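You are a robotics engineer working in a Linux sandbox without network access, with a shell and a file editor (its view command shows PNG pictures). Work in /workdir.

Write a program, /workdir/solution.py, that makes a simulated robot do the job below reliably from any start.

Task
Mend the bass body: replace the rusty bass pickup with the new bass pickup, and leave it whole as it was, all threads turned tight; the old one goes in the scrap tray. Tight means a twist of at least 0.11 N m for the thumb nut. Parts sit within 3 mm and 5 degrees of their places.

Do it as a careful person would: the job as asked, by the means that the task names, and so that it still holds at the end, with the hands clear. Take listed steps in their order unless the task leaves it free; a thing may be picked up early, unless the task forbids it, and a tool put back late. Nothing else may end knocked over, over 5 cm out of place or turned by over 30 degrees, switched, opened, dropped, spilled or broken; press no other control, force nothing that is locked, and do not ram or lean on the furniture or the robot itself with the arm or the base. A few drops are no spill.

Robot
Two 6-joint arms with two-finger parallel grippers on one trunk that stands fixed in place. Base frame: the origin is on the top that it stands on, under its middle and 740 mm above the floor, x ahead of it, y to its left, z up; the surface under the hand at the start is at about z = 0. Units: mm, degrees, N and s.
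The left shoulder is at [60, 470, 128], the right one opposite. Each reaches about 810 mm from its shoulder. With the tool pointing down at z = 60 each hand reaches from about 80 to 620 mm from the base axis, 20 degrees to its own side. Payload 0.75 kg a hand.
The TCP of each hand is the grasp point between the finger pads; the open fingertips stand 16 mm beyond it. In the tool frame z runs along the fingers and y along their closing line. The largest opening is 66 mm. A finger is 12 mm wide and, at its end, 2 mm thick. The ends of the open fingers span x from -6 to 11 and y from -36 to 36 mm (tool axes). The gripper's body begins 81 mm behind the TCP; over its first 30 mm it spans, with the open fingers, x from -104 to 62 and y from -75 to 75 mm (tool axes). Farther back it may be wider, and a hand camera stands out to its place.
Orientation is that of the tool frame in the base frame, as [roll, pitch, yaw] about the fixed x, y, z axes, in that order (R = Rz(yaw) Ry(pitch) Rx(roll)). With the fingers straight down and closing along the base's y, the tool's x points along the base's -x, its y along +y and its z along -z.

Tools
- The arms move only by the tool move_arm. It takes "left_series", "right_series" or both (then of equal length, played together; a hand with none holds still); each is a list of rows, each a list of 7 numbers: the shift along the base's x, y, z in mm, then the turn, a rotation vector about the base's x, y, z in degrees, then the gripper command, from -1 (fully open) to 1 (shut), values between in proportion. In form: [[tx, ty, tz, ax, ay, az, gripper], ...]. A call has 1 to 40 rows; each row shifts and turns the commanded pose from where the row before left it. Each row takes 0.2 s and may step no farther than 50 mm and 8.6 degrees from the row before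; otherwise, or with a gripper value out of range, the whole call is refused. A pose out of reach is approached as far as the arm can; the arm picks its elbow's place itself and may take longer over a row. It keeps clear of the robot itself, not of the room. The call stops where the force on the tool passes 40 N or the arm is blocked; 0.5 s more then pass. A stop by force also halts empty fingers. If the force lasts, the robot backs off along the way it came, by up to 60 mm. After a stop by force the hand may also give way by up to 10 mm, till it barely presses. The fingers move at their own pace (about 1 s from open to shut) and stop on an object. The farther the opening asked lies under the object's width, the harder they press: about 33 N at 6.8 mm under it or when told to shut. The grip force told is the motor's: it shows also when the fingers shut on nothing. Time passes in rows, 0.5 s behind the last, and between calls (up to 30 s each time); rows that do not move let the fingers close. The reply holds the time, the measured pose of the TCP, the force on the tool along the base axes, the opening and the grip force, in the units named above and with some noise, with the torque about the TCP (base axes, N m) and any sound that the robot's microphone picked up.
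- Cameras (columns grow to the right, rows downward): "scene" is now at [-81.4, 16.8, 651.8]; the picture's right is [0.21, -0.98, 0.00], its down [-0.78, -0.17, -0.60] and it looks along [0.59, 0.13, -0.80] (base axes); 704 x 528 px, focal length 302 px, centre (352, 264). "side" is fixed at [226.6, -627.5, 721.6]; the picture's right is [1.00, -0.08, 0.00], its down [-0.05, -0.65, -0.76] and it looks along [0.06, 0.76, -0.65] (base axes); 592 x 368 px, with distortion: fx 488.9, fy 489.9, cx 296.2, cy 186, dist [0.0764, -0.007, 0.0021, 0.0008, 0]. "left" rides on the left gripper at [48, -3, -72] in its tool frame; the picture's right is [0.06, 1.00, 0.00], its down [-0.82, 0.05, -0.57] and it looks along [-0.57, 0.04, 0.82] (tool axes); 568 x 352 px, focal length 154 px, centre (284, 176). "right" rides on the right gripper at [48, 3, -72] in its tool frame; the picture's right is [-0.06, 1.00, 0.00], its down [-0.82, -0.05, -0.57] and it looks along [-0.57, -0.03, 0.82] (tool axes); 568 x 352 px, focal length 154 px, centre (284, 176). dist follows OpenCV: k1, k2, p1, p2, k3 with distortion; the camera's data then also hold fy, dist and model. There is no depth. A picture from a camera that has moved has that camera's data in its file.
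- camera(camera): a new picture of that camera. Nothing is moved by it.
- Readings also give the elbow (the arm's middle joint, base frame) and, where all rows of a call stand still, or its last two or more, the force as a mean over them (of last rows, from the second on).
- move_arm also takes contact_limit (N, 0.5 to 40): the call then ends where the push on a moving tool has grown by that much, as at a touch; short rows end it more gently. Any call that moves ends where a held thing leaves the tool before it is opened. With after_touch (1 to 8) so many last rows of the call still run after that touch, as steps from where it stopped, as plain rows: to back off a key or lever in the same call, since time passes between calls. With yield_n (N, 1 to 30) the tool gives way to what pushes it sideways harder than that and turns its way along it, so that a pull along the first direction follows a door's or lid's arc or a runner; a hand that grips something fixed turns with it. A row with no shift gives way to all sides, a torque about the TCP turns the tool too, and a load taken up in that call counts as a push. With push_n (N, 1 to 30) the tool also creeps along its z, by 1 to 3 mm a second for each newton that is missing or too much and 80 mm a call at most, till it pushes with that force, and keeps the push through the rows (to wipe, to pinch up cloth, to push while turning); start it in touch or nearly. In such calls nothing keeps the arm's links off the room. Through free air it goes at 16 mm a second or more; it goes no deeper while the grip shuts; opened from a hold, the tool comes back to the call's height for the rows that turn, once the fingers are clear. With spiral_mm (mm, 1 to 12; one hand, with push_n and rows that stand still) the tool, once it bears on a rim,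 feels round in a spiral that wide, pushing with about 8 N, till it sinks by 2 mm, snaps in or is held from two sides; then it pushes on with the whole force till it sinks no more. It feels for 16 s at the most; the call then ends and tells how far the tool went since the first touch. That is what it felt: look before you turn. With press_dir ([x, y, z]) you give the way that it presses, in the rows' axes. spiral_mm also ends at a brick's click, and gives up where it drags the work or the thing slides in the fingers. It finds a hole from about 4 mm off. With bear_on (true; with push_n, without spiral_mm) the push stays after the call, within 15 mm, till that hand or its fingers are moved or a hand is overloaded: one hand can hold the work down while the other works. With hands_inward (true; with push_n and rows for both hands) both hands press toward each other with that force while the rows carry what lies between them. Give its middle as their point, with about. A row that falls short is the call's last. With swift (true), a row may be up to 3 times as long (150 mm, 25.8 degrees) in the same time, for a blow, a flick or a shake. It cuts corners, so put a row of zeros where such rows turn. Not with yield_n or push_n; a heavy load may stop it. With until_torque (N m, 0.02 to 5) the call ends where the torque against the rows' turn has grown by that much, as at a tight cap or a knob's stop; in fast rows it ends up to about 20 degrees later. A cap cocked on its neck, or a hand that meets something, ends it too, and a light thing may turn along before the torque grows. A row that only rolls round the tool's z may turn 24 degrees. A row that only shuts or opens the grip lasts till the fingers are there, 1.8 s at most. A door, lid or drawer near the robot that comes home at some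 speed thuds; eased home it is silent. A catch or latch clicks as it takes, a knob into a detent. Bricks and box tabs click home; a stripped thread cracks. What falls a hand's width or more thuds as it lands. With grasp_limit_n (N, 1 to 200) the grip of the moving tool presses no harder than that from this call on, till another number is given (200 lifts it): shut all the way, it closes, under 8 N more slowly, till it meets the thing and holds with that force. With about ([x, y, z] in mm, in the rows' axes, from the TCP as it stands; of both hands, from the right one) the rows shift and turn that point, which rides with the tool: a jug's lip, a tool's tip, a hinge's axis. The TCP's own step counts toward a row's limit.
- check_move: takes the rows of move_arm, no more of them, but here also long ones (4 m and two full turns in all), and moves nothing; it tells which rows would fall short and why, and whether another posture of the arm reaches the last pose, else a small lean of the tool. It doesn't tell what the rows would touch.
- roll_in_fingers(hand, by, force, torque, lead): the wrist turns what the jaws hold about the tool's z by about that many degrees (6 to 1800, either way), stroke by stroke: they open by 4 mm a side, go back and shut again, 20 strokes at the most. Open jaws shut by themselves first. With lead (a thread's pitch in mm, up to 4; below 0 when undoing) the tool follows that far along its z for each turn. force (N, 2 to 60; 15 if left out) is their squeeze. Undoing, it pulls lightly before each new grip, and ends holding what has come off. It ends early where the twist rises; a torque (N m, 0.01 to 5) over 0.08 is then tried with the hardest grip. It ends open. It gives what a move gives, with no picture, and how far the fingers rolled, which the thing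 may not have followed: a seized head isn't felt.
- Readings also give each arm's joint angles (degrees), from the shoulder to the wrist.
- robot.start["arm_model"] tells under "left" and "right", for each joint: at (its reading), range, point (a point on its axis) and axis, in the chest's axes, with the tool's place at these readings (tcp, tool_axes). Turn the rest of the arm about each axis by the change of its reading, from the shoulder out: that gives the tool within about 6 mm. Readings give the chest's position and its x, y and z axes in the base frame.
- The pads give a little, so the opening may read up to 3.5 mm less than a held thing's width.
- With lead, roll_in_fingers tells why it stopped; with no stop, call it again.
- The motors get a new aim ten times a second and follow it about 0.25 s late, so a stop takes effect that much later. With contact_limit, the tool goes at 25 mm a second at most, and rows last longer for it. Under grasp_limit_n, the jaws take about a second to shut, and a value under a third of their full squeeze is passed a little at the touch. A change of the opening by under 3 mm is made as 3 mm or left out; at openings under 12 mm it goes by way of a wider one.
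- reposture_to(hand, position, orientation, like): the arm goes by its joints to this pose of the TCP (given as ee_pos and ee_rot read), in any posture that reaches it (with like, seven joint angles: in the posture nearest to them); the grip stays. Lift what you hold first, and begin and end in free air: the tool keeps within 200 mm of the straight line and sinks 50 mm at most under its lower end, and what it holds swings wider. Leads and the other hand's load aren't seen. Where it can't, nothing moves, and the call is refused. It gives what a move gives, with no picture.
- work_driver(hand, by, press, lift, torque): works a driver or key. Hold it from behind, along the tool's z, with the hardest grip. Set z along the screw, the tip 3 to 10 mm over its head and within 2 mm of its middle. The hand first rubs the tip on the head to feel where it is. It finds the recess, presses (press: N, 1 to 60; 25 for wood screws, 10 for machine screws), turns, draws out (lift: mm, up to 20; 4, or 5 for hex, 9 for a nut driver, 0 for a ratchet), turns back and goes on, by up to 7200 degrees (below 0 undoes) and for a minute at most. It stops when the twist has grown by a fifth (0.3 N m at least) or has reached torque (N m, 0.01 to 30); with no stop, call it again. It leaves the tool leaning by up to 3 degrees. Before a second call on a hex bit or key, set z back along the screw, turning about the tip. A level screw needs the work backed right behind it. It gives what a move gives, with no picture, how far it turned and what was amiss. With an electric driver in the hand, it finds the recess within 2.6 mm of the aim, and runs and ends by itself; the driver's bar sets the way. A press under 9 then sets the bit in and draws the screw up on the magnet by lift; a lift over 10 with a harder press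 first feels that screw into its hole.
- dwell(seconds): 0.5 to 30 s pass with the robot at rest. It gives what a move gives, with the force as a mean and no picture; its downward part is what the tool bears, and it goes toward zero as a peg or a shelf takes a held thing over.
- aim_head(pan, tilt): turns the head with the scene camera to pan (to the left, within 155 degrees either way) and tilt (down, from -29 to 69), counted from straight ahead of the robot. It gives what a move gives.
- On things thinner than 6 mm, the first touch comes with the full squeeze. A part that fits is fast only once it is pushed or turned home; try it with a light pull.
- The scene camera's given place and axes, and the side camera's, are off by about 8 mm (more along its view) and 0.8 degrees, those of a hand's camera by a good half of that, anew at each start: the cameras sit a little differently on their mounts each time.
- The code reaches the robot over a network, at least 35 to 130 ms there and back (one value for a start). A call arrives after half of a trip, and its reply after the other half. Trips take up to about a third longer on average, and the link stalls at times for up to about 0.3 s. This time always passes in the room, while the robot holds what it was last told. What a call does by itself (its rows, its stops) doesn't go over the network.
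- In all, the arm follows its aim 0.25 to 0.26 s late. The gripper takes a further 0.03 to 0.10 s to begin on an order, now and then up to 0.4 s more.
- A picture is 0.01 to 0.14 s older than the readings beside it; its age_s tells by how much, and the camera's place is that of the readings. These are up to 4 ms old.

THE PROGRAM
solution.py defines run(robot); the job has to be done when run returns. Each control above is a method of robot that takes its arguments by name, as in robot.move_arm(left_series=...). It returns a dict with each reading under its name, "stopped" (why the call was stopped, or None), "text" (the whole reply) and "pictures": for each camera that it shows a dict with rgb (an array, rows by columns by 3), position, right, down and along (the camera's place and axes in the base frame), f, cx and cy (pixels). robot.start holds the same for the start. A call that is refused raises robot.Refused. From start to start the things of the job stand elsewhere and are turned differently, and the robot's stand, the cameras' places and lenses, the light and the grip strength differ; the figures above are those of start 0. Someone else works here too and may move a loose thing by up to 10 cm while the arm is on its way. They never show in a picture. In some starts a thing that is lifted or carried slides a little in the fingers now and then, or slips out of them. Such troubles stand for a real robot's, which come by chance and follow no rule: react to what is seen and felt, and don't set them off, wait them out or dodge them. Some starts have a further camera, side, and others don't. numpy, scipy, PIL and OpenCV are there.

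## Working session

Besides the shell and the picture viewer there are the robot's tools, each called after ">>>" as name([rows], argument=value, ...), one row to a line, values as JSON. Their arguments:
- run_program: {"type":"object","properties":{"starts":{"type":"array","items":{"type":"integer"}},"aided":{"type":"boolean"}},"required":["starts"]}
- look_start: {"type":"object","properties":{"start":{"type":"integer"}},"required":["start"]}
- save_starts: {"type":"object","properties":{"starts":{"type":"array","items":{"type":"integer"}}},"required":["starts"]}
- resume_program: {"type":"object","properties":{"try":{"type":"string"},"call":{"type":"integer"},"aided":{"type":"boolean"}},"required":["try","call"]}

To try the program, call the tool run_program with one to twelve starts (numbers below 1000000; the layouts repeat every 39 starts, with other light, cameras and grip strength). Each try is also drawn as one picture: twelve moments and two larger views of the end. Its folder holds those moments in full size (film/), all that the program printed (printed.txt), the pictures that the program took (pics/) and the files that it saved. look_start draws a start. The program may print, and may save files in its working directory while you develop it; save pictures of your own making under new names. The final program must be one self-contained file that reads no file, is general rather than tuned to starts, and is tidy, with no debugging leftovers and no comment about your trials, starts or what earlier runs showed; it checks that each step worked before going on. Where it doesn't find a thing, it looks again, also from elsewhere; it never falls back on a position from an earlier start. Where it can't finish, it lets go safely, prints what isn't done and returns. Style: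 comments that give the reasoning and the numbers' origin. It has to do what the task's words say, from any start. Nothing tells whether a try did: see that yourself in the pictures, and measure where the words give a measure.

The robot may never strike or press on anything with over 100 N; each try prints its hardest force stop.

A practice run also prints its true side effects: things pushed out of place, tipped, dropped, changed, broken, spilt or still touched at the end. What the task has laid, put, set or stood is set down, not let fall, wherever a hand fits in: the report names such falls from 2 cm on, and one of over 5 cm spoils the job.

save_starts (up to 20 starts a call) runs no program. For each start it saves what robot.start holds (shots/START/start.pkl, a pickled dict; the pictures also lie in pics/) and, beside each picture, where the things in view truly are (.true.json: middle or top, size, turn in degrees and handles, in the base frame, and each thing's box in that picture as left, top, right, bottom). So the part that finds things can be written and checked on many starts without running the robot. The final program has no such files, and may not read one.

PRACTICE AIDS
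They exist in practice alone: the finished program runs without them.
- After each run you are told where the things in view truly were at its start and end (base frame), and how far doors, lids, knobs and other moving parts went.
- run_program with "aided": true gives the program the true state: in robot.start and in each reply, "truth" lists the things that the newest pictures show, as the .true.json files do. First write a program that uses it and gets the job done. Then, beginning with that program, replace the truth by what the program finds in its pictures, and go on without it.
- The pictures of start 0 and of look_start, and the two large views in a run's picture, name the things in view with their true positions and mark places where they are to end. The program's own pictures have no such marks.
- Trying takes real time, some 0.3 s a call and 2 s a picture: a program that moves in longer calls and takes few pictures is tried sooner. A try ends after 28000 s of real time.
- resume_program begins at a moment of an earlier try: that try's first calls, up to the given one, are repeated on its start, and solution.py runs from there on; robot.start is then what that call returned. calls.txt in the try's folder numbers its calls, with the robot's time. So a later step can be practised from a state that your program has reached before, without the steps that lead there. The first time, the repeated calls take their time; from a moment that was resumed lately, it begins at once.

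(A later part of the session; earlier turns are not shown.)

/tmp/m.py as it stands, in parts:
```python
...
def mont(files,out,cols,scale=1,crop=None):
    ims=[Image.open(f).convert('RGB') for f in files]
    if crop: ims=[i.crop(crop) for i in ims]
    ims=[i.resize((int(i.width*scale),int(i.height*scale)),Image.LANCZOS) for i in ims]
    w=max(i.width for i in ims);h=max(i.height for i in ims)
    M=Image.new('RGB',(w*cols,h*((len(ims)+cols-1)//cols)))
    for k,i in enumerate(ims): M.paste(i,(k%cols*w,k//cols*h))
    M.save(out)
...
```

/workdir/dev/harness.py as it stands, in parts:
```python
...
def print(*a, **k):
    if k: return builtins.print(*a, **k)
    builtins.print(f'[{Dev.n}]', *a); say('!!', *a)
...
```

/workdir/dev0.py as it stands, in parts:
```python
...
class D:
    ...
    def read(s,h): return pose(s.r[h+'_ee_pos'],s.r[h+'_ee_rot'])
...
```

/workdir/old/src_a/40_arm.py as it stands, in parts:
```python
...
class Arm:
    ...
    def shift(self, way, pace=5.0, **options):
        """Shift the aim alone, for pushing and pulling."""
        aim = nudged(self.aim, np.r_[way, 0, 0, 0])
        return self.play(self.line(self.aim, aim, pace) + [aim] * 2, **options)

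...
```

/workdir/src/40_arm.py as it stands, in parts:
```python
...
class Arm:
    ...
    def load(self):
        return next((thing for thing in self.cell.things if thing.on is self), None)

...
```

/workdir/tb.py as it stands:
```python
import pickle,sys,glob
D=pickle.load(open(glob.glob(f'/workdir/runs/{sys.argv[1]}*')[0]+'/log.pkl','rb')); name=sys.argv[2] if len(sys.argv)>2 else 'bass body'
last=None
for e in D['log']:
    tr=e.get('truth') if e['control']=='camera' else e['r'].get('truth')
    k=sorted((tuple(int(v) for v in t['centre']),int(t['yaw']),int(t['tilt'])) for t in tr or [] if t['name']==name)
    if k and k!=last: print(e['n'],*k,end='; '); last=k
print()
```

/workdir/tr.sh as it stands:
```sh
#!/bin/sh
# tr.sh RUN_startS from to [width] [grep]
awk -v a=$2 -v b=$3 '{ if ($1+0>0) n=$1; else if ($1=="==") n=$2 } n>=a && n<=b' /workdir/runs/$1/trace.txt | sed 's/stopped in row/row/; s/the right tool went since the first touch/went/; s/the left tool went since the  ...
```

```bash
cd /workdir && python3 tb.py 038_start5 "volume knob" | tr ';' '\n' | tail -8; ./tr.sh 038_start5 578 606 200; cat dev/harness.py | head -120
```

```text
 607 ((250, 42, 54), -99, 0)
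 608 ((250, 42, 54), -99, 1)
 610 ((250, 42, 55), -98, 0)
 619 ((250, 41, 54), -98, 0)
 621 ((251, 41, 54), -98, 0)
 624 ((251, 41, 54), -98, 1)
 625 ((250, 41, 53), -98, 0)
 
578 L tighten.roll *[70.1 82.9 42.5|0.0 1.1 -158.8] F[-1 2 0] M0.16 g16.5 
579 L tighten.roll *[70.2 82.9 42.4|0.0 1.0 -162.6] F[-1 1 0] M0.2 g16.5 
580 L tighten.roll *[70.2 82.8 42.4|0.0 1.1 -166.3] F[2 -4 1] M0.23 g16.5 
581 L tighten.roll *[70.4 82.7 42.3|-0.2 0.9 -169.9] F[3 -4 3] M0.26 g16.5 
582 L let_go.jaws [70.4 82.9 46.4|-0.5 0.7 -171.9] F[0 -1 0] g44.5 
583 L rise_to.go [68.9 84.5 60.2|-0.1 0.3 -171.1] F[1 -1 -2] g44.5 
584 L rise_to.go [70.8 83.2 65.2|-0.7 0.7 -171.4] F[1 -0 -2] g44.5 
!! thumb nut tightened with 0.24 N m
== 584 (9, knob_on
585 L rise_to.go [69.9 83.4 85.9|-0.7 0.8 -171.7] F[1 -1 -3] g35.5 
586 L travel.go [-43.7 130.8 99.8|-0.1 0.3 -0.2] F[2 -4 -1] g35.5 
587   look [0.4 0.2 0.2 0.4 0.0 -0.1] 468/506 
587   cand volume knob [273 106 40 0] [408 138 40 0] [381 63 42 0] [210 -29 0 0]
587   refit volume knob [0.8 -0.4 0.2] 44/60 
587   refit volume knob [] 4/42 FAILED
587   refit volume knob [-1.2 -3.8 0.0] 19/26 
587   refit volume knob [0.1 0.3 0.2] 44/60 
588 L descend.go [-60.4 136.7 70.8|0.2 -0.3 0.1] F[3 -4 0] g35.5 
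589   look [-0.2 0.1 0.3 0.0 -0.1 0.0] 320/348 
589   refit volume knob [-0.6 -0.2 0.4] 48/60 
590 L descend.go [-61.8 137.2 47.7|-0.1 0.3 0.4] F[0 -0 2] g35.5 
591   look [0.1 -0.2 -0.2 -0.1 0.1 -0.1] 252/271 
591   refit volume knob [-0.4 -0.1 0.3] 51/60 
592 L take.settle [-62.2 138.0 45.9|0.0 0.2 0.1] F[1 -2 0] g35.5 
593 L take.settle [-62.6 138.7 45.8|0.1 0.1 -0.2] F[1 -3 0] g35.5 
594 L take.jaws [-62.7 138.9 45.7|0.1 0.1 -0.2] F[1 -1 0] g20.0 
595 L rise_to.go *[-61.9 138.1 65.3|0.1 -0.4 0.0] F[0 -0 -3] g20.0 
596 L bring.go *[-82.9 73.7 66.5|-0.1 0.2 -0.1] F[-0 3 -1] g19.8 
597   look [-0.4 0.3 0.0 -0.2 -0.2 -0.1] 332/375 
597   refit volume knob [0.6 0.0 -1.4] 28/31 
598 L fit_in.go *[-82.1 70.6 63.7|-0.4 0.8 0.2] F[-0 1 -0] g19.8 
599   look [0.1 0.1 0.0] 332/380 
599   refit volume knob [0.1 0.0 -0.1] 26/31 
600 L fit_in.settle *[-81.1 72.9 61.6|-0.1 0.5 0.0] F[1 -2 -1] g19.8 
601 L fit_in.settle *[-81.6 72.8 61.6|-0.1 0.5 0.0] F[0 0 -1] g19.8 
602 L fit_in.dip *[-82.9 73.5 53.0|0.0 -0.2 -0.1] F[-1 2 3] g19.8 
603 L fit_in.bear *[-82.6 73.4 50.0|-0.1 -0.1 0.0] F[3 -5 3] g19.8 
604 L fit_in.bear *[-82.6 73.8 47.5|-0.1 -0.1 0.0] F[1 -3 2] g19.8 
605 L fit_in.bear *[-82.6 73.9 45.1|-0.2 0.0 0.0] F[2 -4 3] g19.8 
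606 L knob_on.bear *[-82.5 73.7 43.8|-0.2 0.1 0.0] F[2 -4 11] g19.8 

# ---- DEV HARNESS ----
import traceback, pickle, os, sys, glob, builtins
np.set_printoptions(precision=1, suppress=True, linewidth=200)
class Dev:
    n = 0; log = []; states = {}; truth = None; out = None; t = 0
def say(*a): print(*a, file=Dev.out, flush=True)
def tw(T): return np.r_[T[:3, 3], Rot.from_matrix(T[:3, :3]).as_rotvec(degrees=True)]
def fm(v, d=1): return ' '.join(f'{x:.{d}f}'.replace('-0.0', '0.0') for x in v)
def tipstr(job, arm):
    B = inv(job.body.pose) if job.body.local is not None else np.eye(4)
    T = B @ (arm.load.pose if arm.load else arm.pose @ at(z=TIP) @ DOWN)
    return f"{'*' if arm.load else ''}[{fm(T[:3, 3])}|{fm(np.r_[np.degrees(T[:2, 2]), yaw_of(T)])}]"
SKIP = ('left_', 'right_', 'chest', 'head pan', 't:', 'left joints', 'right joints')
_call, _picture, _look, _refit, _cand, _ft, _attempt = Cell.call, Cell.picture, Cell.look, Cell.refit, Cell.candidates, Picture.fit_things, Hands.attempt
def snapshot(job):
    objs = list(job.arms) + job.all; ref = lambda o: None if o is None else objs.index(o)
    return dict(arms=[{k: v for k, v in vars(a).items() if k != 'cell'} for a in job.arms],
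                job={k: v for k, v in vars(job).items() if k in ('doubt', 'heard')},
                things=[(ref(t.on), t.local, t.seated) for t in job.all],
                more=[(t.seat, t.bay and (ref(t.bay[0]), t.bay[1]), t.false_leads, t.misfits) for t in job.all], x=[(t.fallen, t.slant) for t in job.all], left=len(getattr(job, 'to_do', [])))
def unpack(job, s):
    objs = list(job.arms) + job.all; vars(job).update(s['job'])
    for a, d in zip(job.arms, s['arms']): vars(a).update(d)
    for t, (on, t.local, t.seated) in zip(job.all, s['things']): t.on = None if on is None else objs[on]
    for t, (t.seat, bay, t.false_leads, t.misfits) in zip(job.all, s.get('more', [])): t.bay = bay and (None if bay[0] is None else objs[bay[0]], bay[1])
    for t, (t.fallen, t.slant) in zip(job.all, s.get('x', [])): pass
    if 'left' in s and job.body.local is not None: job.to_do = job.steps()[10 - s['left']:]
def who():
    f = [f.name for f in traceback.extract_stack()[:-2] if f.name not in ('play', 'move', 'aim_at', 'dlook', '<genexpr>')]
    return '.'.join(f[-2:])
def dcall(self, control, **a):
    Dev.states[Dev.n] = pickle.dumps(snapshot(self))
    hook = globals().get('hook')
    r = hook(self, control, a) if hook else None
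    if r is None: r = _call(self, control, **a)
    Dev.n += 1; Dev.t = r['t']
    h = a.get('hand') or ('left' if 'left_series' in a else 'right'); arm = self.arms[h == 'right']
    extra = ' | '.join(l for l in r['text'].split('\n') if not l.startswith(SKIP)).replace('; the commanded pose is now the measured one', '!')
    say(f"{Dev.n} {h[0].upper()} {who()} {tipstr(self, arm)} F[{fm(arm.force, 0)}] M{arm.torque[2]} g{arm.gap} {extra}")
    Dev.log.append(dict(n=Dev.n, control=control, a=a, r={k: v for k, v in r.items() if k != 'pictures'}))
    return r
def dpicture(self, camera):
    Dev.states[Dev.n] = pickle.dumps(snapshot(self))
    r = self.robot.camera(camera=camera); Dev.n += 1; Dev.truth = r.get('truth')
    Dev.log.append(dict(n=Dev.n, control='camera', camera=camera, pic=dict(r['pictures'][camera]), truth=Dev.truth))
    return Picture(r['pictures'][camera])
def dlook(self, arm):
    Dev.hits = ''; before = inv(self.body.pose) @ arm.pose @ at(z=TIP); p = _look(self, arm)
    say(f"{Dev.n}   look [{fm(apart(inv(self.body.pose) @ arm.pose @ at(z=TIP), before))}]{Dev.hits} {'' if p.sure else 'UNSURE'}")
    return p
def dft(self, things, *a, **k):
    m, h = _ft(self, things, *a, **k); Dev.hits += f' {h.sum()}/{len(h)}'
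    return m, h
def drefit(self, thing, picture, *a):
    Dev.hits = ''; before = thing.pose; ok = _refit(self, thing, picture, *a)
    say(f"{Dev.n}   refit {thing.name} [{fm(apart(thing.pose, before))}]{Dev.hits} {'' if ok else 'FAILED'}")
    return ok
def dcand(self, thing, *a, **k):
    c = _cand(self, thing, *a, **k); say(f"{Dev.n}   cand {thing.name}", *[f'[{fm(p[:3, 3], 0)} {yaw_of(p):.0f}]' for p in c[:4]]); return c
def dattempt(self, arm, step, *a):
    say('==', Dev.n, f'({10 - len(self.to_do)},', step.__name__)
    try: return _attempt(self, arm, step, *a)
    except Exception: say(traceback.format_exc()); raise
def print(*a, **k):
    if k: return builtins.print(*a, **k)
    builtins.print(f'[{Dev.n}]', *a); say('!!', *a)
Dev.hits = ''; Dev.marks = []
Cell.call, Cell.picture, Cell.look, Cell.refit, Cell.candidates, Picture.fit_things, Hands.attempt = dcall, dpicture, dlook, drefit, dcand, dft, dattempt
def restore(job, run, n):
    D = pickle.load(open(sorted(glob.glob(f'/workdir/runs/{run}*'))[0] + '/log.pkl', 'rb'))
    unpack(job, pickle.loads(D['states'][n])); Dev.n = n
    job.robot.start.setdefault('pictures', {})['scene'] = D['start']['pictures']['scene']
    for a in job.arms: a.take(job.robot.start)
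_run, _init = run, Cell.__init__
def dinit(self, robot): _init(self, robot); Dev.job = self
Cell.__init__ = dinit
def run(robot):
    Dev.out = open('trace.txt', 'w'); Dev.n = 0; Dev.log = []; Dev.states = {}; Dev.marks = []
    try:
        if 'exp' in globals(): j = Job(robot); exp(j, *j.arms)
        else: _run(robot)
    except Exception as e:
        say(traceback.format_exc()); print('CRASH', repr(e))
    finally:
        Dev.states[Dev.n] = pickle.dumps(snapshot(Dev.job)); None
        pickle.dump({e['n']: cv2.imencode('.png', e['pic'].pop('rgb'))[1] for e in Dev.log if 'pic' in e}, open('pic.pkl', 'wb'))
        pickle.dump(dict(log=Dev.log, states=Dev.states, start=robot.start), open('log.pkl', 'wb'))
```

```bash
cd /workdir && sed -n '296,400p' runs/041_start50/calls.txt | cut -c1-130; ls runs/041_start50/pics | sed -n '1,400p' | grep png | tr '\n' ' ' | cut -c1-2500; cat m.py
```

```text
296 546.0 s move_arm
297 547.3 s move_arm
298 547.4 s camera
299 553.1 s move_arm
300 554.2 s aim_head
301 554.4 s camera
302 561.6 s move_arm
303 561.8 s camera
304 567.7 s move_arm
305 568.8 s aim_head
306 569.0 s camera
307 576.5 s move_arm
308 576.6 s camera
309 581.0 s move_arm
310 581.1 s camera
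311 584.8 s move_arm
312 585.0 s camera
313 586.5 s move_arm
314 590.4 s move_arm
315 593.2 s move_arm
316 593.4 s camera
317 598.5 s move_arm
318 598.6 s camera
319 602.1 s move_arm
320 602.2 s camera
321 604.2 s move_arm
322 604.3 s camera
323 606.9 s move_arm
324 608.9 s move_arm
325 613.6 s move_arm
326 617.3 s move_arm
327 618.7 s aim_head
328 618.8 s camera
329 623.9 s move_arm
330 624.1 s camera
331 628.0 s move_arm
332 628.1 s camera
333 631.5 s move_arm
334 631.6 s camera
335 633.6 s move_arm
336 633.8 s camera
337 635.4 s move_arm
338 636.8 s move_arm
339 639.5 s move_arm
340 643.9 s move_arm
341 651.9 s move_arm
342 652.0 s camera
343 654.9 s move_arm
344 656.3 s move_arm
345 657.7 s move_arm
346 659.1 s move_arm
347 660.6 s move_arm
348 662.0 s move_arm
349 663.5 s move_arm
350 664.9 s move_arm
351 666.4 s move_arm
352 667.8 s move_arm
353 671.9 s move_arm
354 673.4 s move_arm
355 673.5 s camera
356 676.7 s move_arm
357 678.1 s move_arm
358 679.6 s move_arm
359 681.1 s move_arm
360 682.5 s move_arm
361 684.1 s move_arm
362 685.8 s move_arm
363 687.2 s move_arm
364 690.9 s move_arm
365 691.0 s camera
366 696.7 s move_arm
367 696.8 s camera
368 698.5 s move_arm
369 698.7 s camera
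370 701.4 s move_arm
371 701.5 s camera
372 703.2 s move_arm
373 705.6 s move_arm
374 709.1 s move_arm
375 713.1 s move_arm
376 713.3 s camera
377 716.9 s move_arm
378 717.0 s camera
379 718.8 s move_arm
380 720.0 s move_arm
381 722.6 s move_arm
382 724.3 s move_arm
383 725.5 s move_arm
384 726.8 s move_arm
385 728.0 s move_arm
386 729.6 s move_arm
387 731.9 s move_arm
388 733.5 s move_arm
389 733.7 s camera
390 737.4 s move_arm
391 742.5 s move_arm
392 746.7 s move_arm
393 746.8 s camera
394 750.2 s move_arm
395 751.9 s move_arm
396 752.0 s camera
397 755.8 s move_arm
398 757.4 s move_arm
399 758.8 s move_arm
400 760.1 s move_arm
000_left.png 000_right.png 000_scene.png 000_side.png 004_right.png 008_left.png 010_left.png 012_left.png 015_left.png 019_right.png 021_right.png 034_left.png 046_left.png 048_left.png 050_left.png 068_left.png 070_left.png 091_left.png 094_left.png 109_left.png 111_left.png 124_left.png 126_left.png 139_left.png 141_left.png 156_left.png 158_left.png 168_left.png 179_right.png 181_right.png 183_right.png 199_right.png 201_right.png 213_right.png 215_right.png 226_right.png 228_right.png 239_right.png 242_right.png 253_right.png 255_right.png 267_right.png 269_right.png 280_right.png 289_right.png 291_right.png 293_right.png 299_scene.png 310_scene.png 312_left.png 314_left.png 316_left.png 318_left.png 325_left.png 328_left.png 330_left.png 336_left.png 344_left.png 347_scene.png 349_left.png 352_scene.png 354_left.png 356_left.png 358_left.png 362_left.png 364_left.png 367_left.png 369_left.png 375_scene.png 377_left.png 379_left.png 381_left.png 383_left.png 390_left.png 403_left.png 414_left.png 416_left.png 418_left.png 420_left.png 425_left.png 427_left.png 439_left.png 443_right.png 446_right.png 459_right.png 461_right.png 463_right.png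 465_right.png 480_right.png 482_right.png 500_right.png 502_right.png 513_right.png 515_right.png 529_right.png 531_right.png 542_right.png 544_right.png 557_right.png 559_right.png 569_right.png 571_right.png 587_left.png 589_left.png 591_left.png 596_left.png 598_left.png 612_left.png 614_left.png 625_left.png 627_left.png 640_left.png 642_left.png 652_left.png 654_left.png 665_left.png 667_left.png 677_left.png 679_left.png 694_left.png 696_left.png 699_left.png 706_left.png 708_left.png 
from PIL import Image
import sys
def mont(files,out,cols,scale=1,crop=None):
    ims=[Image.open(f).convert('RGB') for f in files]
    if crop: ims=[i.crop(crop) for i in ims]
    ims=[i.resize((int(i.width*scale),int(i.height*scale)),Image.LANCZOS) for i in ims]
    w=max(i.width for i in ims);h=max(i.height for i in ims)
    M=Image.new('RGB',(w*cols,h*((len(ims)+cols-1)//cols)))
    for k,i in enumerate(ims): M.paste(i,(k%cols*w,k//cols*h))
    M.save(out)
if __name__=='__main__':
    mont([f'shots/{s}/pics/000_scene.png' for s in (1,7,10,17,20,21,25,33,38)],'v/a.png',3,0.9)
    mont([f'shots/0/pics/000_side.png'],'v/b.png',1,4,(240,70,592,368))
```

```bash
cd /workdir && python3 -c "
from m import mont
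fs=[f'runs/041_start50/pics/{n}_left.png' for n in (354,356,358,362,364,367,369,377,379,381,383,390,403,414,420)]
mont(fs,'v/a.png',3,0.8)"
```

```text
(no output)
```

View /workdir/v/a.png

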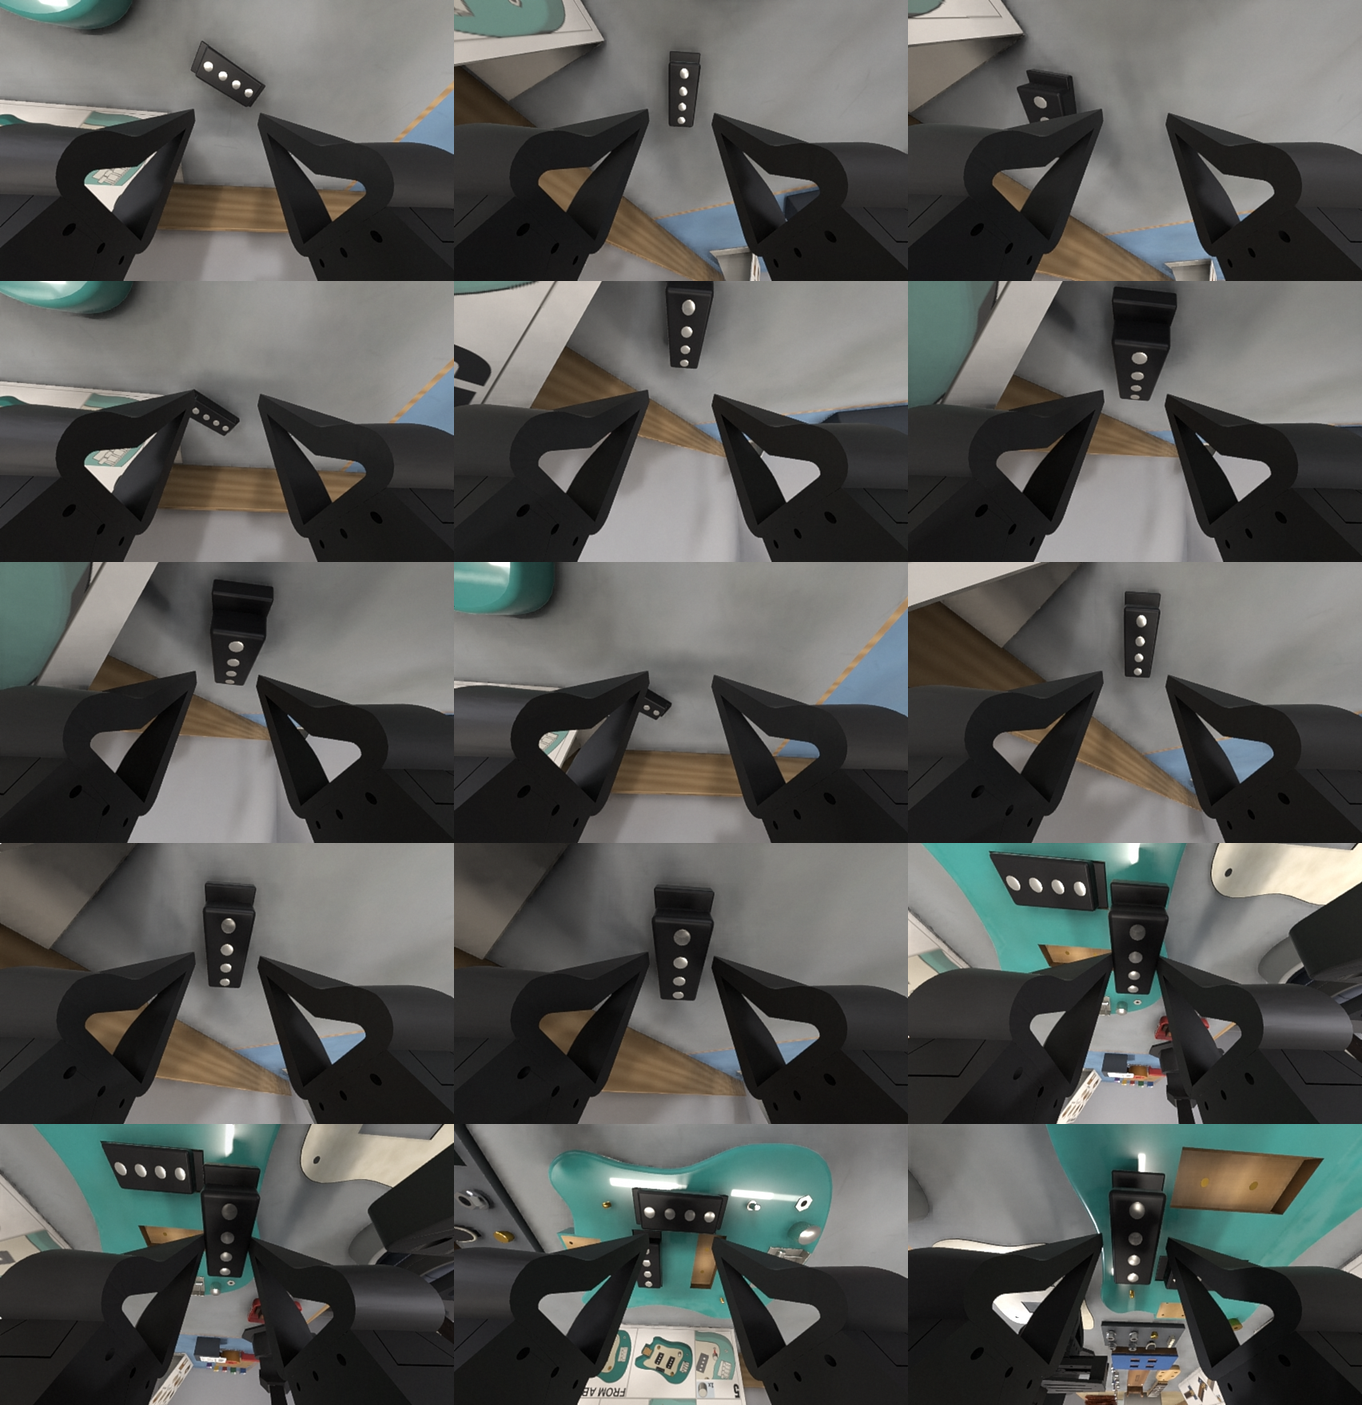

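```bash
cd /workdir && cat > /tmp/kr.py <<'E'
import pickle,sys,glob,re,numpy as np
from scipy.spatial.transform import Rotation as Rot
def tip(r):
    R=Rot.from_euler('xyz',r['left_ee_rot'],degrees=True).as_matrix()
    return np.array(r['left_ee_pos'])+R[:,2]*16,R
for d in sorted(glob.glob('/workdir/runs/03[3678]_start*')):
    D=pickle.load(open(d+'/log.pkl','rb')); L={e['n']:e for e in D['log']}
    tr=open(d+'/trace.txt').read().split('\n')
    i=[k for k,l in enumerate(tr) if l.startswith('==') and 'knob_on' in l]
    if not i: continue
    t=tr[i[0]:]
    n=[int(l.split()[0]) for l in t if 'let_go.jaws' in l]
    if not n: continue
    n=n[-1]; snap=[int(l.split()[0]) for l in t if 'snap' in l and l[0].isdigit()]
    def ky(m):
        for k in range(m,m-6,-1):
            e=L[k]; T=e.get('truth') if e['control']=='camera' else e['r'].get('truth')
            for x in T or []:
                if x['name']=='volume knob': return x['yaw']
    a,Ra=tip(L[n-1]['r']); b,Rb=tip(L[n]['r'])
    feel=sum('fit_in.feel' in l for l in t)
    print(d[-11:],n,'snap',(snap[0]-n) if snap else None,'feel',feel,'shift(tool)',np.round(Ra.T@(b-a),1),'F',L[n-1]['r']['left_ft_force'],'yaw',[ky(m) for m in (n-6,n-1,n,n+2,max(L))])
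E
python3 /tmp/kr.py
```

```text
033_start15 560 snap 17 feel 0 shift(tool) [0.3 1.  1.7] F [1.0, -1.8, 10.9] yaw [-88.0, -88.0, -88.0, -88.0, -88.0]
033_start16 580 snap -2 feel 1 shift(tool) [0.5 1.7 4. ] F [-0.7, 0.6, 10.1] yaw [-89.0, -89.0, -89.0, -89.0, -89.0]
033_start17 584 snap 13 feel 0 shift(tool) [0.4 0.9 2.4] F [0.0, 0.4, 7.0] yaw [-89.0, -88.0, -88.0, -88.0, -88.0]
033_start18 575 snap -2 feel 0 shift(tool) [0.7 1.8 2. ] F [0.5, -1.9, 9.9] yaw [-90.0, -90.0, -90.0, -90.0, -90.0]
033_start19 595 snap 16 feel 1 shift(tool) [ 0.3 -0.1 -0.2] F [0.4, -1.8, 10.6] yaw [-89.0, -89.0, -89.0, -89.0, -89.0]
033_start20 610 snap 14 feel 0 shift(tool) [ 0.1  0.4 -0.5] F [0.0, 0.1, 9.4] yaw [-88.0, -87.0, -87.0, -87.0, -87.0]
033_start21 604 snap 12 feel 0 shift(tool) [-0.1  0.7 -0.2] F [0.0, 1.7, 4.9] yaw [-89.0, -89.0, -89.0, -89.0, -89.0]
033_start22 597 snap 14 feel 1 shift(tool) [ 0.5 -0.2 -0.2] F [1.0, -2.4, 9.6] yaw [-91.0, -96.0, -96.0, -96.0, -96.0]
033_start23 601 snap -2 feel 1 shift(tool) [-0.   0.  -0.1] F [-0.3, 0.9, 9.4] yaw [-90.0, -90.0, -90.0, -90.0, -90.0]
033_start24 590 snap 13 feel 0 shift(tool) [0.8 3.1 2.6] F [0.8, -2.8, 8.0] yaw [-90.0, -90.0, -90.0, -90.0, -90.0]
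036_start32 651 snap 14 feel 0 shift(tool) [ 0.2  0.5 -0.2] F [-0.2, -1.0, 10.0] yaw [-90.0, -90.0, -90.0, -90.0, -90.0]
036_start34 634 snap 18 feel 0 shift(tool) [-0.1  0.9 -0.5] F [-0.3, -0.2, 5.8] yaw [-89.0, -89.0, -89.0, -89.0, -89.0]
036_start35 613 snap 13 feel 1 shift(tool) [-0.3 -0.1 -0.2] F [0.1, 0.0, 9.5] yaw [-88.0, -88.0, -88.0, -88.0, -88.0]
036_start36 622 snap 13 feel 0 shift(tool) [0.6 1.5 1.7] F [1.0, -3.2, 7.7] yaw [-88.0, -88.0, -89.0, -89.0, -89.0]
036_start37 639 snap -2 feel 0 shift(tool) [0.1 0.6 2. ] F [0.0, 1.5, 6.8] yaw [-89.0, -89.0, -89.0, -89.0, -89.0]
037_start25 591 snap 14 feel 0 shift(tool) [-0.  -0.1 -0.1] F [0.0, -0.8, 7.9] yaw [-91.0, -92.0, -92.0, -92.0, -91.0]
037_start26 625 snap -2 feel 0 shift(tool) [0.1 0.3 0.5] F [0.3, -0.4, 6.2] yaw [-90.0, -91.0, -90.0, -90.0, -90.0]
037_start27 601 snap 15 feel 0 shift(tool) [0.9 1.5 2.1] F [0.7, -2.7, 7.3] yaw [-90.0, -90.0, -90.0, -90.0, -90.0]
037_start28 616 snap 19 feel 0 shift(tool) [0.1 0.3 2.7] F [-0.9, 0.8, 8.0] yaw [-89.0, -89.0, -90.0, -90.0, -89.0]
037_start29 584 snap 15 feel 1 shift(tool) [0.8 2.1 4.9] F [0.1, 1.7, 12.1] yaw [-89.0, -89.0, -96.0, -96.0, -96.0]
037_start30 599 snap -2 feel 0 shift(tool) [0.7 1.  1.6] F [0.3, -2.6, 7.6] yaw [-90.0, -90.0, -90.0, -90.0, -90.0]
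037_start31 583 snap 12 feel 0 shift(tool) [ 0.   0.2 -0.3] F [-0.6, 0.9, 6.9] yaw [-89.0, -89.0, -88.0, -88.0, -88.0]
/038_start1 643 snap 12 feel 0 shift(tool) [0.4 0.8 2.1] F [1.2, -0.2, 7.8] yaw [-89.0, -89.0, -91.0, -91.0, -88.0]
/038_start3 612 snap 13 feel 0 shift(tool) [ 0.1  0.5 -0.2] F [-0.1, 1.5, 6.2] yaw [-89.0, -88.0, -89.0, -89.0, -88.0]
038_start33 619 snap -2 feel 1 shift(tool) [-0.   0.1  0. ] F [0.9, -2.6, 10.5] yaw [-89.0, -90.0, -90.0, -90.0, -90.0]
038_start38 664 snap 12 feel 0 shift(tool) [0.7 1.7 2. ] F [2.8, -3.3, 8.4] yaw [-89.0, -89.0, -92.0, -92.0, -92.0]
/038_start5 610 snap 15 feel 0 shift(tool) [0.9 1.8 3.6] F [-0.6, 0.7, 7.1] yaw [-99.0, -99.0, -98.0, -98.0, -98.0]
```

```bash
cd /workdir && cat > /tmp/ny.py <<'E'
import pickle,sys,glob,re,numpy as np
for d in sorted(glob.glob('/workdir/runs/03[3678]_start*')):
    D=pickle.load(open(d+'/log.pkl','rb'))
    P=open(d+'/printed.txt').read()
    if 'whole again' not in P: continue
    A=B=by=None
    for e in D['log']:
        for t in (e.get('truth') if e['control']=='camera' else e['r'].get('truth')) or []:
            if t['name']=='bass body': by=t['yaw']
            if t['name']=='thumb nut':
                if t['centre'][0]>330: A=t['yaw']
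                else: B=t['yaw']
    print(d[-11:],'A',A-by-90,'B',B-by-90,re.findall(r'with (0\.\d+)',P),[l[:40] for l in P.split('\n') if 'nut' in l and 'tightened' not in l])
E
python3 /tmp/ny.py; tail -3 runs/041_start55/calls.txt; cat dev/r.py; ls dev
```

```text
033_start15 A -59.0 B -44.0 ['0.30', '0.25'] []
033_start16 A -55.0 B -41.0 ['0.33', '0.26'] []
033_start17 A -58.0 B -36.0 ['0.26', '0.26'] []
033_start18 A -32.0 B -39.0 ['0.27', '0.27'] []
033_start19 A -55.0 B -2.0 ['0.26', '0.24'] []
033_start20 A -55.0 B -44.0 ['0.27', '0.25'] []
033_start21 A -55.0 B -32.0 ['0.26', '0.25'] ["[475] the thumb nut didn't go in; trying"]
033_start22 A -16.0 B -42.0 ['0.26', '0.27'] []
033_start23 A -71.0 B -40.0 ['0.29', '0.24'] []
033_start24 A -59.0 B -38.0 ['0.31', '0.25'] []
036_start32 A -60.0 B -45.0 ['0.27', '0.27'] []
036_start34 A -60.0 B -39.0 ['0.26', '0.26'] []
036_start35 A -11.0 B -39.0 ['0.24', '0.27'] []
036_start36 A -31.0 B -35.0 ['0.29', '0.27'] []
036_start37 A -58.0 B -37.0 ['0.27', '0.28'] []
037_start25 A -53.0 B -17.0 ['0.25', '0.24'] []
037_start26 A -62.0 B -33.0 ['0.27', '0.28'] []
037_start27 A -14.0 B -44.0 ['0.30', '0.26'] []
037_start28 A -58.0 B -36.0 ['0.27', '0.24'] []
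037_start29 A -56.0 B -45.0 ['0.27', '0.32'] []
037_start30 A -59.0 B -42.0 ['0.31', '0.27'] []
037_start31 A -58.0 B -28.0 ['0.32', '0.24'] []
/038_start1 A -51.0 B -35.0 ['0.28', '0.24'] []
/038_start3 A -26.0 B -46.0 ['0.29', '0.24'] []
038_start33 A -62.0 B -41.0 ['0.29', '0.30'] []
038_start38 A -64.0 B -35.0 ['0.27', '0.27'] []
/038_start5 A -55.0 B -43.0 ['0.26', '0.24'] []
619 1152.8 s move_arm
620 1154.2 s move_arm
621 1155.4 s move_arm
def exp(j,L,R):
    restore(j,'034_start30',377); j.new.fallen=True; j.new.bay=(j.body, at(*PICKUP_BAY, BODY_TOP, 90))
    j.attempt(L, j.new_in, L)
    j.old.fallen=True
    j.attempt(L, j.scrap, L)
    j.withdraw(L)
drop.py
e1.py
e10.py
e11.py
e12.py
e13.py
e14.py
e2.py
e3.py
e4.py
e5.py
e6.py
e7.py
e8.py
e9.py
harness.py
lib.py
none.py
old_arm.txt
r.py
setup0.py
t1.py
```

```bash
cd /workdir && cat > /tmp/nt.py <<'E'
import pickle,sys,glob,re,numpy as np
def show(run,which,all_=False):
    d='/workdir/runs/'+run; D=pickle.load(open(d+'/log.pkl','rb')); L={e['n']:e for e in D['log']}
    tr=open(d+'/trace.txt').read().split('\n'); arm='left' if which=='A' else 'right'
    i=[k for k,l in enumerate(tr) if l.startswith('==') and ('nut_on' in l or 'knob_on' in l)]
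    seg=tr[i[1]:i[2]] if which=='A' else tr[i[0]:i[1]]
    print('##',run,which)
    rows=[]
    for l in seg:
        m=re.match(r'(\d+) [LR] (\S+) ',l)
        if not m: continue
        n=int(m[1]); e=L[n]; r=e['r']
        y=[(t['yaw'],t['centre'][2]) for t in r.get('truth') or [] if t['name']=='thumb nut' and (t['centre'][0]>330)==(which=='A')]
        rows.append(f"{n} {m[2].split('.')[-1] if 'tighten' not in m[2] else 'T'} w{r[arm+'_joint angles'][6]:.0f} M{r[arm+'_wrist_torque'][2]} g{r[arm+'_finger_gap']} y{y[0][0] if y else None}{' STOP' if r['stopped'] else ''}")
    if all_: print(' | '.join(r for r in rows if any(k in r for k in ('roll','jaws',' T ','wind'))))
    else: print(' | '.join(rows[-17:]))
for a in sys.argv[1:]: show(*a.split(':'))
E
python3 /tmp/nt.py 036_start35:A 037_start27:A 033_start19:B 037_start29:A
```

```text
## 036_start35 A
569 bear w-162 M-0.04 g16.6 y-99.0 | 570 jaws w-162 M0.04 g32.8 y-99.0 | 571 go w-162 M0.04 g32.8 y-99.0 | 572 roll w162 M-0.03 g32.8 y-99.0 | 573 go w162 M0.0 g32.8 y-99.0 | 575 go w162 M-0.02 g32.8 y-99.0 | 577 settle w162 M0.0 g32.8 y-99.0 | 578 settle w162 M0.0 g32.8 y-99.0 | 579 jaws w162 M-0.03 g17.3 y-99.0 | 580 bear w162 M0.0 g17.3 y-99.0 | 581 roll w-110 M-0.17 g16.6 y-2.0 STOP | 582 T w-111 M0.17 g16.6 y-3.0 | 583 T w-115 M0.26 g16.6 y-6.0 | 584 T w-119 M0.27 g16.6 y-9.0 | 585 jaws w-121 M0.04 g44.6 y-9.0 | 586 go w-120 M0.03 g44.6 y-9.0 | 587 go w-120 M-0.01 g44.6 y-9.0
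## 037_start27 A
554 roll w-162 M0.05 g16.4 y-97.0 | 555 bear w-162 M0.01 g16.4 y-97.0 | 556 jaws w-162 M0.0 g32.5 y-97.0 | 557 go w-162 M-0.02 g32.5 y-97.0 | 558 roll w162 M-0.05 g32.5 y-97.0 | 559 go w162 M0.0 g32.5 y-97.0 | 561 go w162 M0.01 g32.5 y-97.0 | 563 jaws w162 M-0.02 g17.1 y-97.0 | 564 bear w162 M-0.02 g17.1 y-97.0 | 565 roll w-112 M-0.17 g16.4 y-2.0 STOP | 566 T w-114 M0.21 g16.4 y-4.0 | 567 T w-118 M0.2 g16.4 y-7.0 | 568 T w-122 M0.24 g16.4 y-10.0 | 569 T w-125 M0.27 g16.4 y-13.0 | 570 jaws w-127 M0.04 g44.4 y-13.0 | 571 go w-126 M0.0 g44.4 y-13.0 | 572 go w-127 M0.02 g44.4 y-13.0
## 033_start19 B
442 jaws w162 M-0.02 g32.7 y-86.0 | 443 go w163 M0.0 g32.7 y-86.0 | 444 roll w-162 M-0.01 g32.7 y-86.0 | 445 go w-162 M0.0 g32.7 y-86.0 | 447 go w-162 M-0.02 g32.7 y-86.0 | 449 settle w-162 M0.04 g32.7 y-86.0 | 450 jaws w-162 M-0.04 g16.8 y-81.0 | 451 bear w-162 M0.01 g16.8 y-81.0 | 452 roll w114 M-0.1 g16.5 y8.0 STOP | 453 T w115 M0.16 g16.5 y6.0 | 454 T w119 M0.22 g16.5 y3.0 | 455 T w123 M0.26 g16.5 y1.0 | 456 T w127 M0.25 g16.8 y-2.0 | 457 jaws w129 M0.01 g44.6 y-2.0 | 458 go w128 M0.03 g44.6 y-2.0 | 459 go w128 M0.0 g44.6 y-2.0 | 460 go w38 M-0.01 g44.6 y-2.0
## 037_start29 A
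543 bear w162 M0.01 g17.7 y163.0 | 544 roll w-162 M0.05 g17.7 y-160.0 | 545 bear w-162 M0.0 g17.7 y-160.0 | 546 jaws w-162 M0.03 g32.6 y-160.0 | 547 go w-162 M0.03 g32.6 y-160.0 | 548 roll w162 M0.01 g32.6 y-160.0 | 549 go w162 M-0.02 g32.6 y-160.0 | 551 go w162 M0.03 g32.6 y-160.0 | 553 settle w162 M0.05 g32.6 y-160.0 | 554 jaws w162 M0.0 g17.7 y-160.0 | 555 bear w162 M-0.03 g17.7 y-160.0 | 556 roll w-80 M-0.06 g17.3 y-50.0 STOP | 557 T w-81 M0.28 g17.3 y-52.0 | 558 T w-85 M0.35 g17.3 y-55.0 | 559 jaws w-87 M-0.02 g45.2 y-55.0 | 560 go w-87 M-0.03 g45.2 y-55.0 | 561 go w-87 M0.0 g45.2 y-55.0
```

```bash
cd /workdir && cat > /tmp/nu.py <<'E'
import pickle,sys,glob,re,numpy as np
out={'A':[],'B':[]}
for d in sorted(glob.glob('/workdir/runs/03[3678]_start*')):
    if 'whole again' not in open(d+'/printed.txt').read(): continue
    D=pickle.load(open(d+'/log.pkl','rb')); L={e['n']:e for e in D['log']}
    tr=open(d+'/trace.txt').read().split('\n')
    i=[k for k,l in enumerate(tr) if l.startswith('==') and ('nut_on' in l or 'knob_on' in l)]
    for which in 'AB':
        arm='left' if which=='A' else 'right'
        seg=tr[i[1]:i[2]] if which=='A' else tr[i[0]:i[1]]
        def y(n):
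            v=[t['yaw'] for t in L[n]['r'].get('truth') or [] if t['name']=='thumb nut' and (t['centre'][0]>330)==(which=='A')]
            return v[0] if v else None
        N=[(int(l.split()[0]),l.split()[2]) for l in seg if re.match(r'\d+ [LR] ',l)]
        eng=[n for n,w in N if w=='start_thread.bear'][-1]
        T=[n for n,w in N if w.startswith('tighten')]
        strokes=sum(1 for n,w in N if n>eng and w.endswith('.roll') and not w.startswith('tighten') and L[n]['r'][arm+'_finger_gap']<20)
        out[which].append((y(T[-1]),f"{d[-11:]} eng {y(eng)} strokes {strokes} stop {y(T[0]-1)} end {y(T[-1])} M {[L[n]['r'][arm+'_wrist_torque'][2] for n in T]} Fxy {np.hypot(*L[T[-1]]['r'][arm+'_ft_force'][:2]):.0f} Fz {L[T[-1]]['r'][arm+'_ft_force'][2]:.0f} feel {sum('fit_in.feel' in w for n,w in N)}"))
for k in out:
    print(k)
    for _,s in sorted(out[k]): print(' ',s)
E
python3 /tmp/nu.py
```

```text
A
  033_start23 eng -45.0 strokes 7 stop -60.0 end -71.0 M [0.17, 0.16, 0.21, 0.28] Fxy 2 Fz -0 feel 1
  037_start26 eng -47.0 strokes 7 stop -48.0 end -62.0 M [0.19, 0.2, 0.2, 0.25, 0.3] Fxy 1 Fz 0 feel 0
  038_start38 eng -49.0 strokes 7 stop -48.0 end -62.0 M [0.16, 0.19, 0.2, 0.25, 0.28] Fxy 2 Fz 0 feel 0
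  038_start33 eng -47.0 strokes 7 stop -58.0 end -61.0 M [0.27, 0.33] Fxy 2 Fz 0 feel 2
  036_start32 eng -47.0 strokes 7 stop -46.0 end -59.0 M [0.18, 0.18, 0.21, 0.27, 0.27] Fxy 2 Fz 0 feel 1
  033_start15 eng -48.0 strokes 7 stop -49.0 end -58.0 M [0.16, 0.21, 0.25, 0.25] Fxy 1 Fz 0 feel 0
  033_start24 eng -47.0 strokes 7 stop -46.0 end -58.0 M [0.18, 0.22, 0.2, 0.3] Fxy 2 Fz 0 feel 1
  036_start34 eng -48.0 strokes 7 stop -44.0 end -58.0 M [0.14, 0.16, 0.19, 0.27, 0.25] Fxy 3 Fz 1 feel 0
  037_start30 eng -48.0 strokes 7 stop -44.0 end -58.0 M [0.12, 0.17, 0.16, 0.23, 0.31] Fxy 1 Fz 0 feel 0
  036_start37 eng -45.0 strokes 7 stop -42.0 end -57.0 M [0.17, 0.22, 0.21, 0.26, 0.29] Fxy 1 Fz -0 feel 0
  037_start28 eng -48.0 strokes 7 stop -36.0 end -57.0 M [-0.02, 0.05, 0.05, 0.07, 0.09, 0.18, 0.18, 0.22, 0.26] Fxy 2 Fz -0 feel 0
  037_start31 eng -48.0 strokes 7 stop -47.0 end -57.0 M [0.21, 0.21, 0.23, 0.26] Fxy 3 Fz 1 feel 0
  033_start17 eng -48.0 strokes 7 stop -47.0 end -56.0 M [0.17, 0.16, 0.2, 0.31] Fxy 2 Fz -0 feel 1
  037_start29 eng -39.0 strokes 7 stop -50.0 end -55.0 M [0.28, 0.35] Fxy 2 Fz 0 feel 0
  /038_start5 eng -46.0 strokes 7 stop -45.0 end -54.0 M [0.16, 0.2, 0.23, 0.26] Fxy 5 Fz 3 feel 0
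  033_start16 eng -44.0 strokes 7 stop -42.0 end -54.0 M [0.15, 0.19, 0.21, 0.24, 0.28] Fxy 1 Fz -0 feel 0
  033_start19 eng -45.0 strokes 7 stop -44.0 end -54.0 M [0.17, 0.22, 0.25, 0.24] Fxy 3 Fz -0 feel 0
  033_start21 eng -45.0 strokes 7 stop -44.0 end -54.0 M [0.16, 0.19, 0.24, 0.26] Fxy 2 Fz 0 feel 2
  033_start20 eng -43.0 strokes 7 stop -45.0 end -53.0 M [0.21, 0.24, 0.26] Fxy 1 Fz 1 feel 0
  037_start25 eng -41.0 strokes 7 stop -42.0 end -53.0 M [0.19, 0.21, 0.22, 0.27] Fxy 2 Fz 1 feel 0
  /038_start1 eng -44.0 strokes 7 stop -44.0 end -50.0 M [0.14, 0.24, 0.25] Fxy 0 Fz -1 feel 0
  033_start18 eng -19.0 strokes 7 stop -17.0 end -31.0 M [0.17, 0.2, 0.2, 0.25, 0.29] Fxy 3 Fz 2 feel 0
  036_start36 eng -18.0 strokes 7 stop -18.0 end -29.0 M [0.19, 0.19, 0.22, 0.22, 0.32] Fxy 6 Fz 5 feel 4
  /038_start3 eng -16.0 strokes 7 stop -15.0 end -24.0 M [0.17, 0.24, 0.24, 0.25] Fxy 2 Fz 0 feel 0
  033_start22 eng -4.0 strokes 7 stop -6.0 end -16.0 M [0.1, 0.2, 0.27, 0.27] Fxy 1 Fz 0 feel 2
  037_start27 eng -2.0 strokes 7 stop -2.0 end -13.0 M [0.21, 0.2, 0.24, 0.27] Fxy 1 Fz -1 feel 0
  036_start35 eng 1.0 strokes 7 stop -2.0 end -9.0 M [0.17, 0.26, 0.27] Fxy 1 Fz 0 feel 0
B
  /038_start3 eng -27.0 strokes 7 stop -35.0 end -44.0 M [0.17, 0.22, 0.26, 0.32] Fxy 2 Fz 1 feel 0
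  033_start15 eng -30.0 strokes 7 stop -33.0 end -44.0 M [0.19, 0.22, 0.25, 0.34] Fxy 0 Fz 1 feel 0
  036_start32 eng -30.0 strokes 7 stop -30.0 end -44.0 M [0.12, 0.15, 0.22, 0.2, 0.33] Fxy 1 Fz 0 feel 1
  037_start29 eng -28.0 strokes 7 stop -34.0 end -44.0 M [0.16, 0.21, 0.24, 0.3] Fxy 1 Fz 1 feel 1
  033_start22 eng -30.0 strokes 7 stop -35.0 end -43.0 M [0.16, 0.24, 0.27] Fxy 2 Fz 0 feel 2
  037_start27 eng -28.0 strokes 7 stop -33.0 end -43.0 M [0.23, 0.21, 0.25, 0.35] Fxy 1 Fz -0 feel 1
  /038_start5 eng -28.0 strokes 7 stop -36.0 end -42.0 M [0.21, 0.23, 0.28] Fxy 1 Fz 0 feel 0
  033_start20 eng -27.0 strokes 7 stop -34.0 end -42.0 M [0.16, 0.24, 0.23, 0.3] Fxy 2 Fz 0 feel 0
  033_start16 eng -25.0 strokes 7 stop -36.0 end -41.0 M [0.16, 0.28, 0.37] Fxy 1 Fz -3 feel 1
  037_start30 eng -25.0 strokes 7 stop -36.0 end -41.0 M [0.14, 0.3, 0.32] Fxy 1 Fz 1 feel 3
  033_start23 eng -25.0 strokes 7 stop -36.0 end -40.0 M [0.12, 0.26, 0.31] Fxy 1 Fz 3 feel 0
  038_start33 eng -27.0 strokes 7 stop -36.0 end -40.0 M [0.2, 0.26, 0.32] Fxy 2 Fz 3 feel 1
  033_start18 eng -27.0 strokes 7 stop -33.0 end -39.0 M [0.18, 0.21, 0.33] Fxy 0 Fz 3 feel 0
  036_start34 eng -24.0 strokes 7 stop -26.0 end -38.0 M [0.16, 0.19, 0.23, 0.28] Fxy 1 Fz 0 feel 2
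  033_start24 eng -22.0 strokes 7 stop -33.0 end -37.0 M [0.19, 0.26, 0.36] Fxy 2 Fz 0 feel 1
  036_start35 eng -26.0 strokes 7 stop -34.0 end -37.0 M [0.2, 0.28] Fxy 1 Fz 1 feel 0
  036_start37 eng -24.0 strokes 7 stop -25.0 end -36.0 M [0.12, 0.21, 0.25, 0.29] Fxy 0 Fz 0 feel 1
  033_start17 eng -24.0 strokes 7 stop -28.0 end -35.0 M [0.2, 0.22, 0.29] Fxy 0 Fz 1 feel 1
  037_start28 eng -21.0 strokes 7 stop -26.0 end -35.0 M [0.17, 0.19, 0.25, 0.28] Fxy 1 Fz 1 feel 0
  /038_start1 eng -23.0 strokes 7 stop -27.0 end -34.0 M [0.21, 0.25, 0.31] Fxy 1 Fz 0 feel 1
  036_start36 eng -22.0 strokes 7 stop -29.0 end -34.0 M [0.16, 0.28, 0.3] Fxy 1 Fz 3 feel 2
  038_start38 eng -20.0 strokes 7 stop -32.0 end -34.0 M [0.17, 0.22, 0.26, 0.28] Fxy 3 Fz -0 feel 2
  037_start26 eng -23.0 strokes 7 stop -26.0 end -33.0 M [0.17, 0.24, 0.29] Fxy 1 Fz 4 feel 1
  033_start21 eng -18.0 strokes 7 stop -20.0 end -31.0 M [0.19, 0.2, 0.25, 0.27] Fxy 0 Fz 1 feel 1
  037_start31 eng -27.0 strokes 7 stop -18.0 end -27.0 M [0.22, 0.19, 0.28, 0.35] Fxy 2 Fz -1 feel 2
  037_start25 eng -6.0 strokes 7 stop -6.0 end -17.0 M [0.17, 0.19, 0.24, 0.26] Fxy 1 Fz -2 feel 1
  033_start19 eng 12.0 strokes 7 stop 8.0 end -2.0 M [0.16, 0.22, 0.26, 0.25] Fxy 3 Fz 1 feel 1
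```

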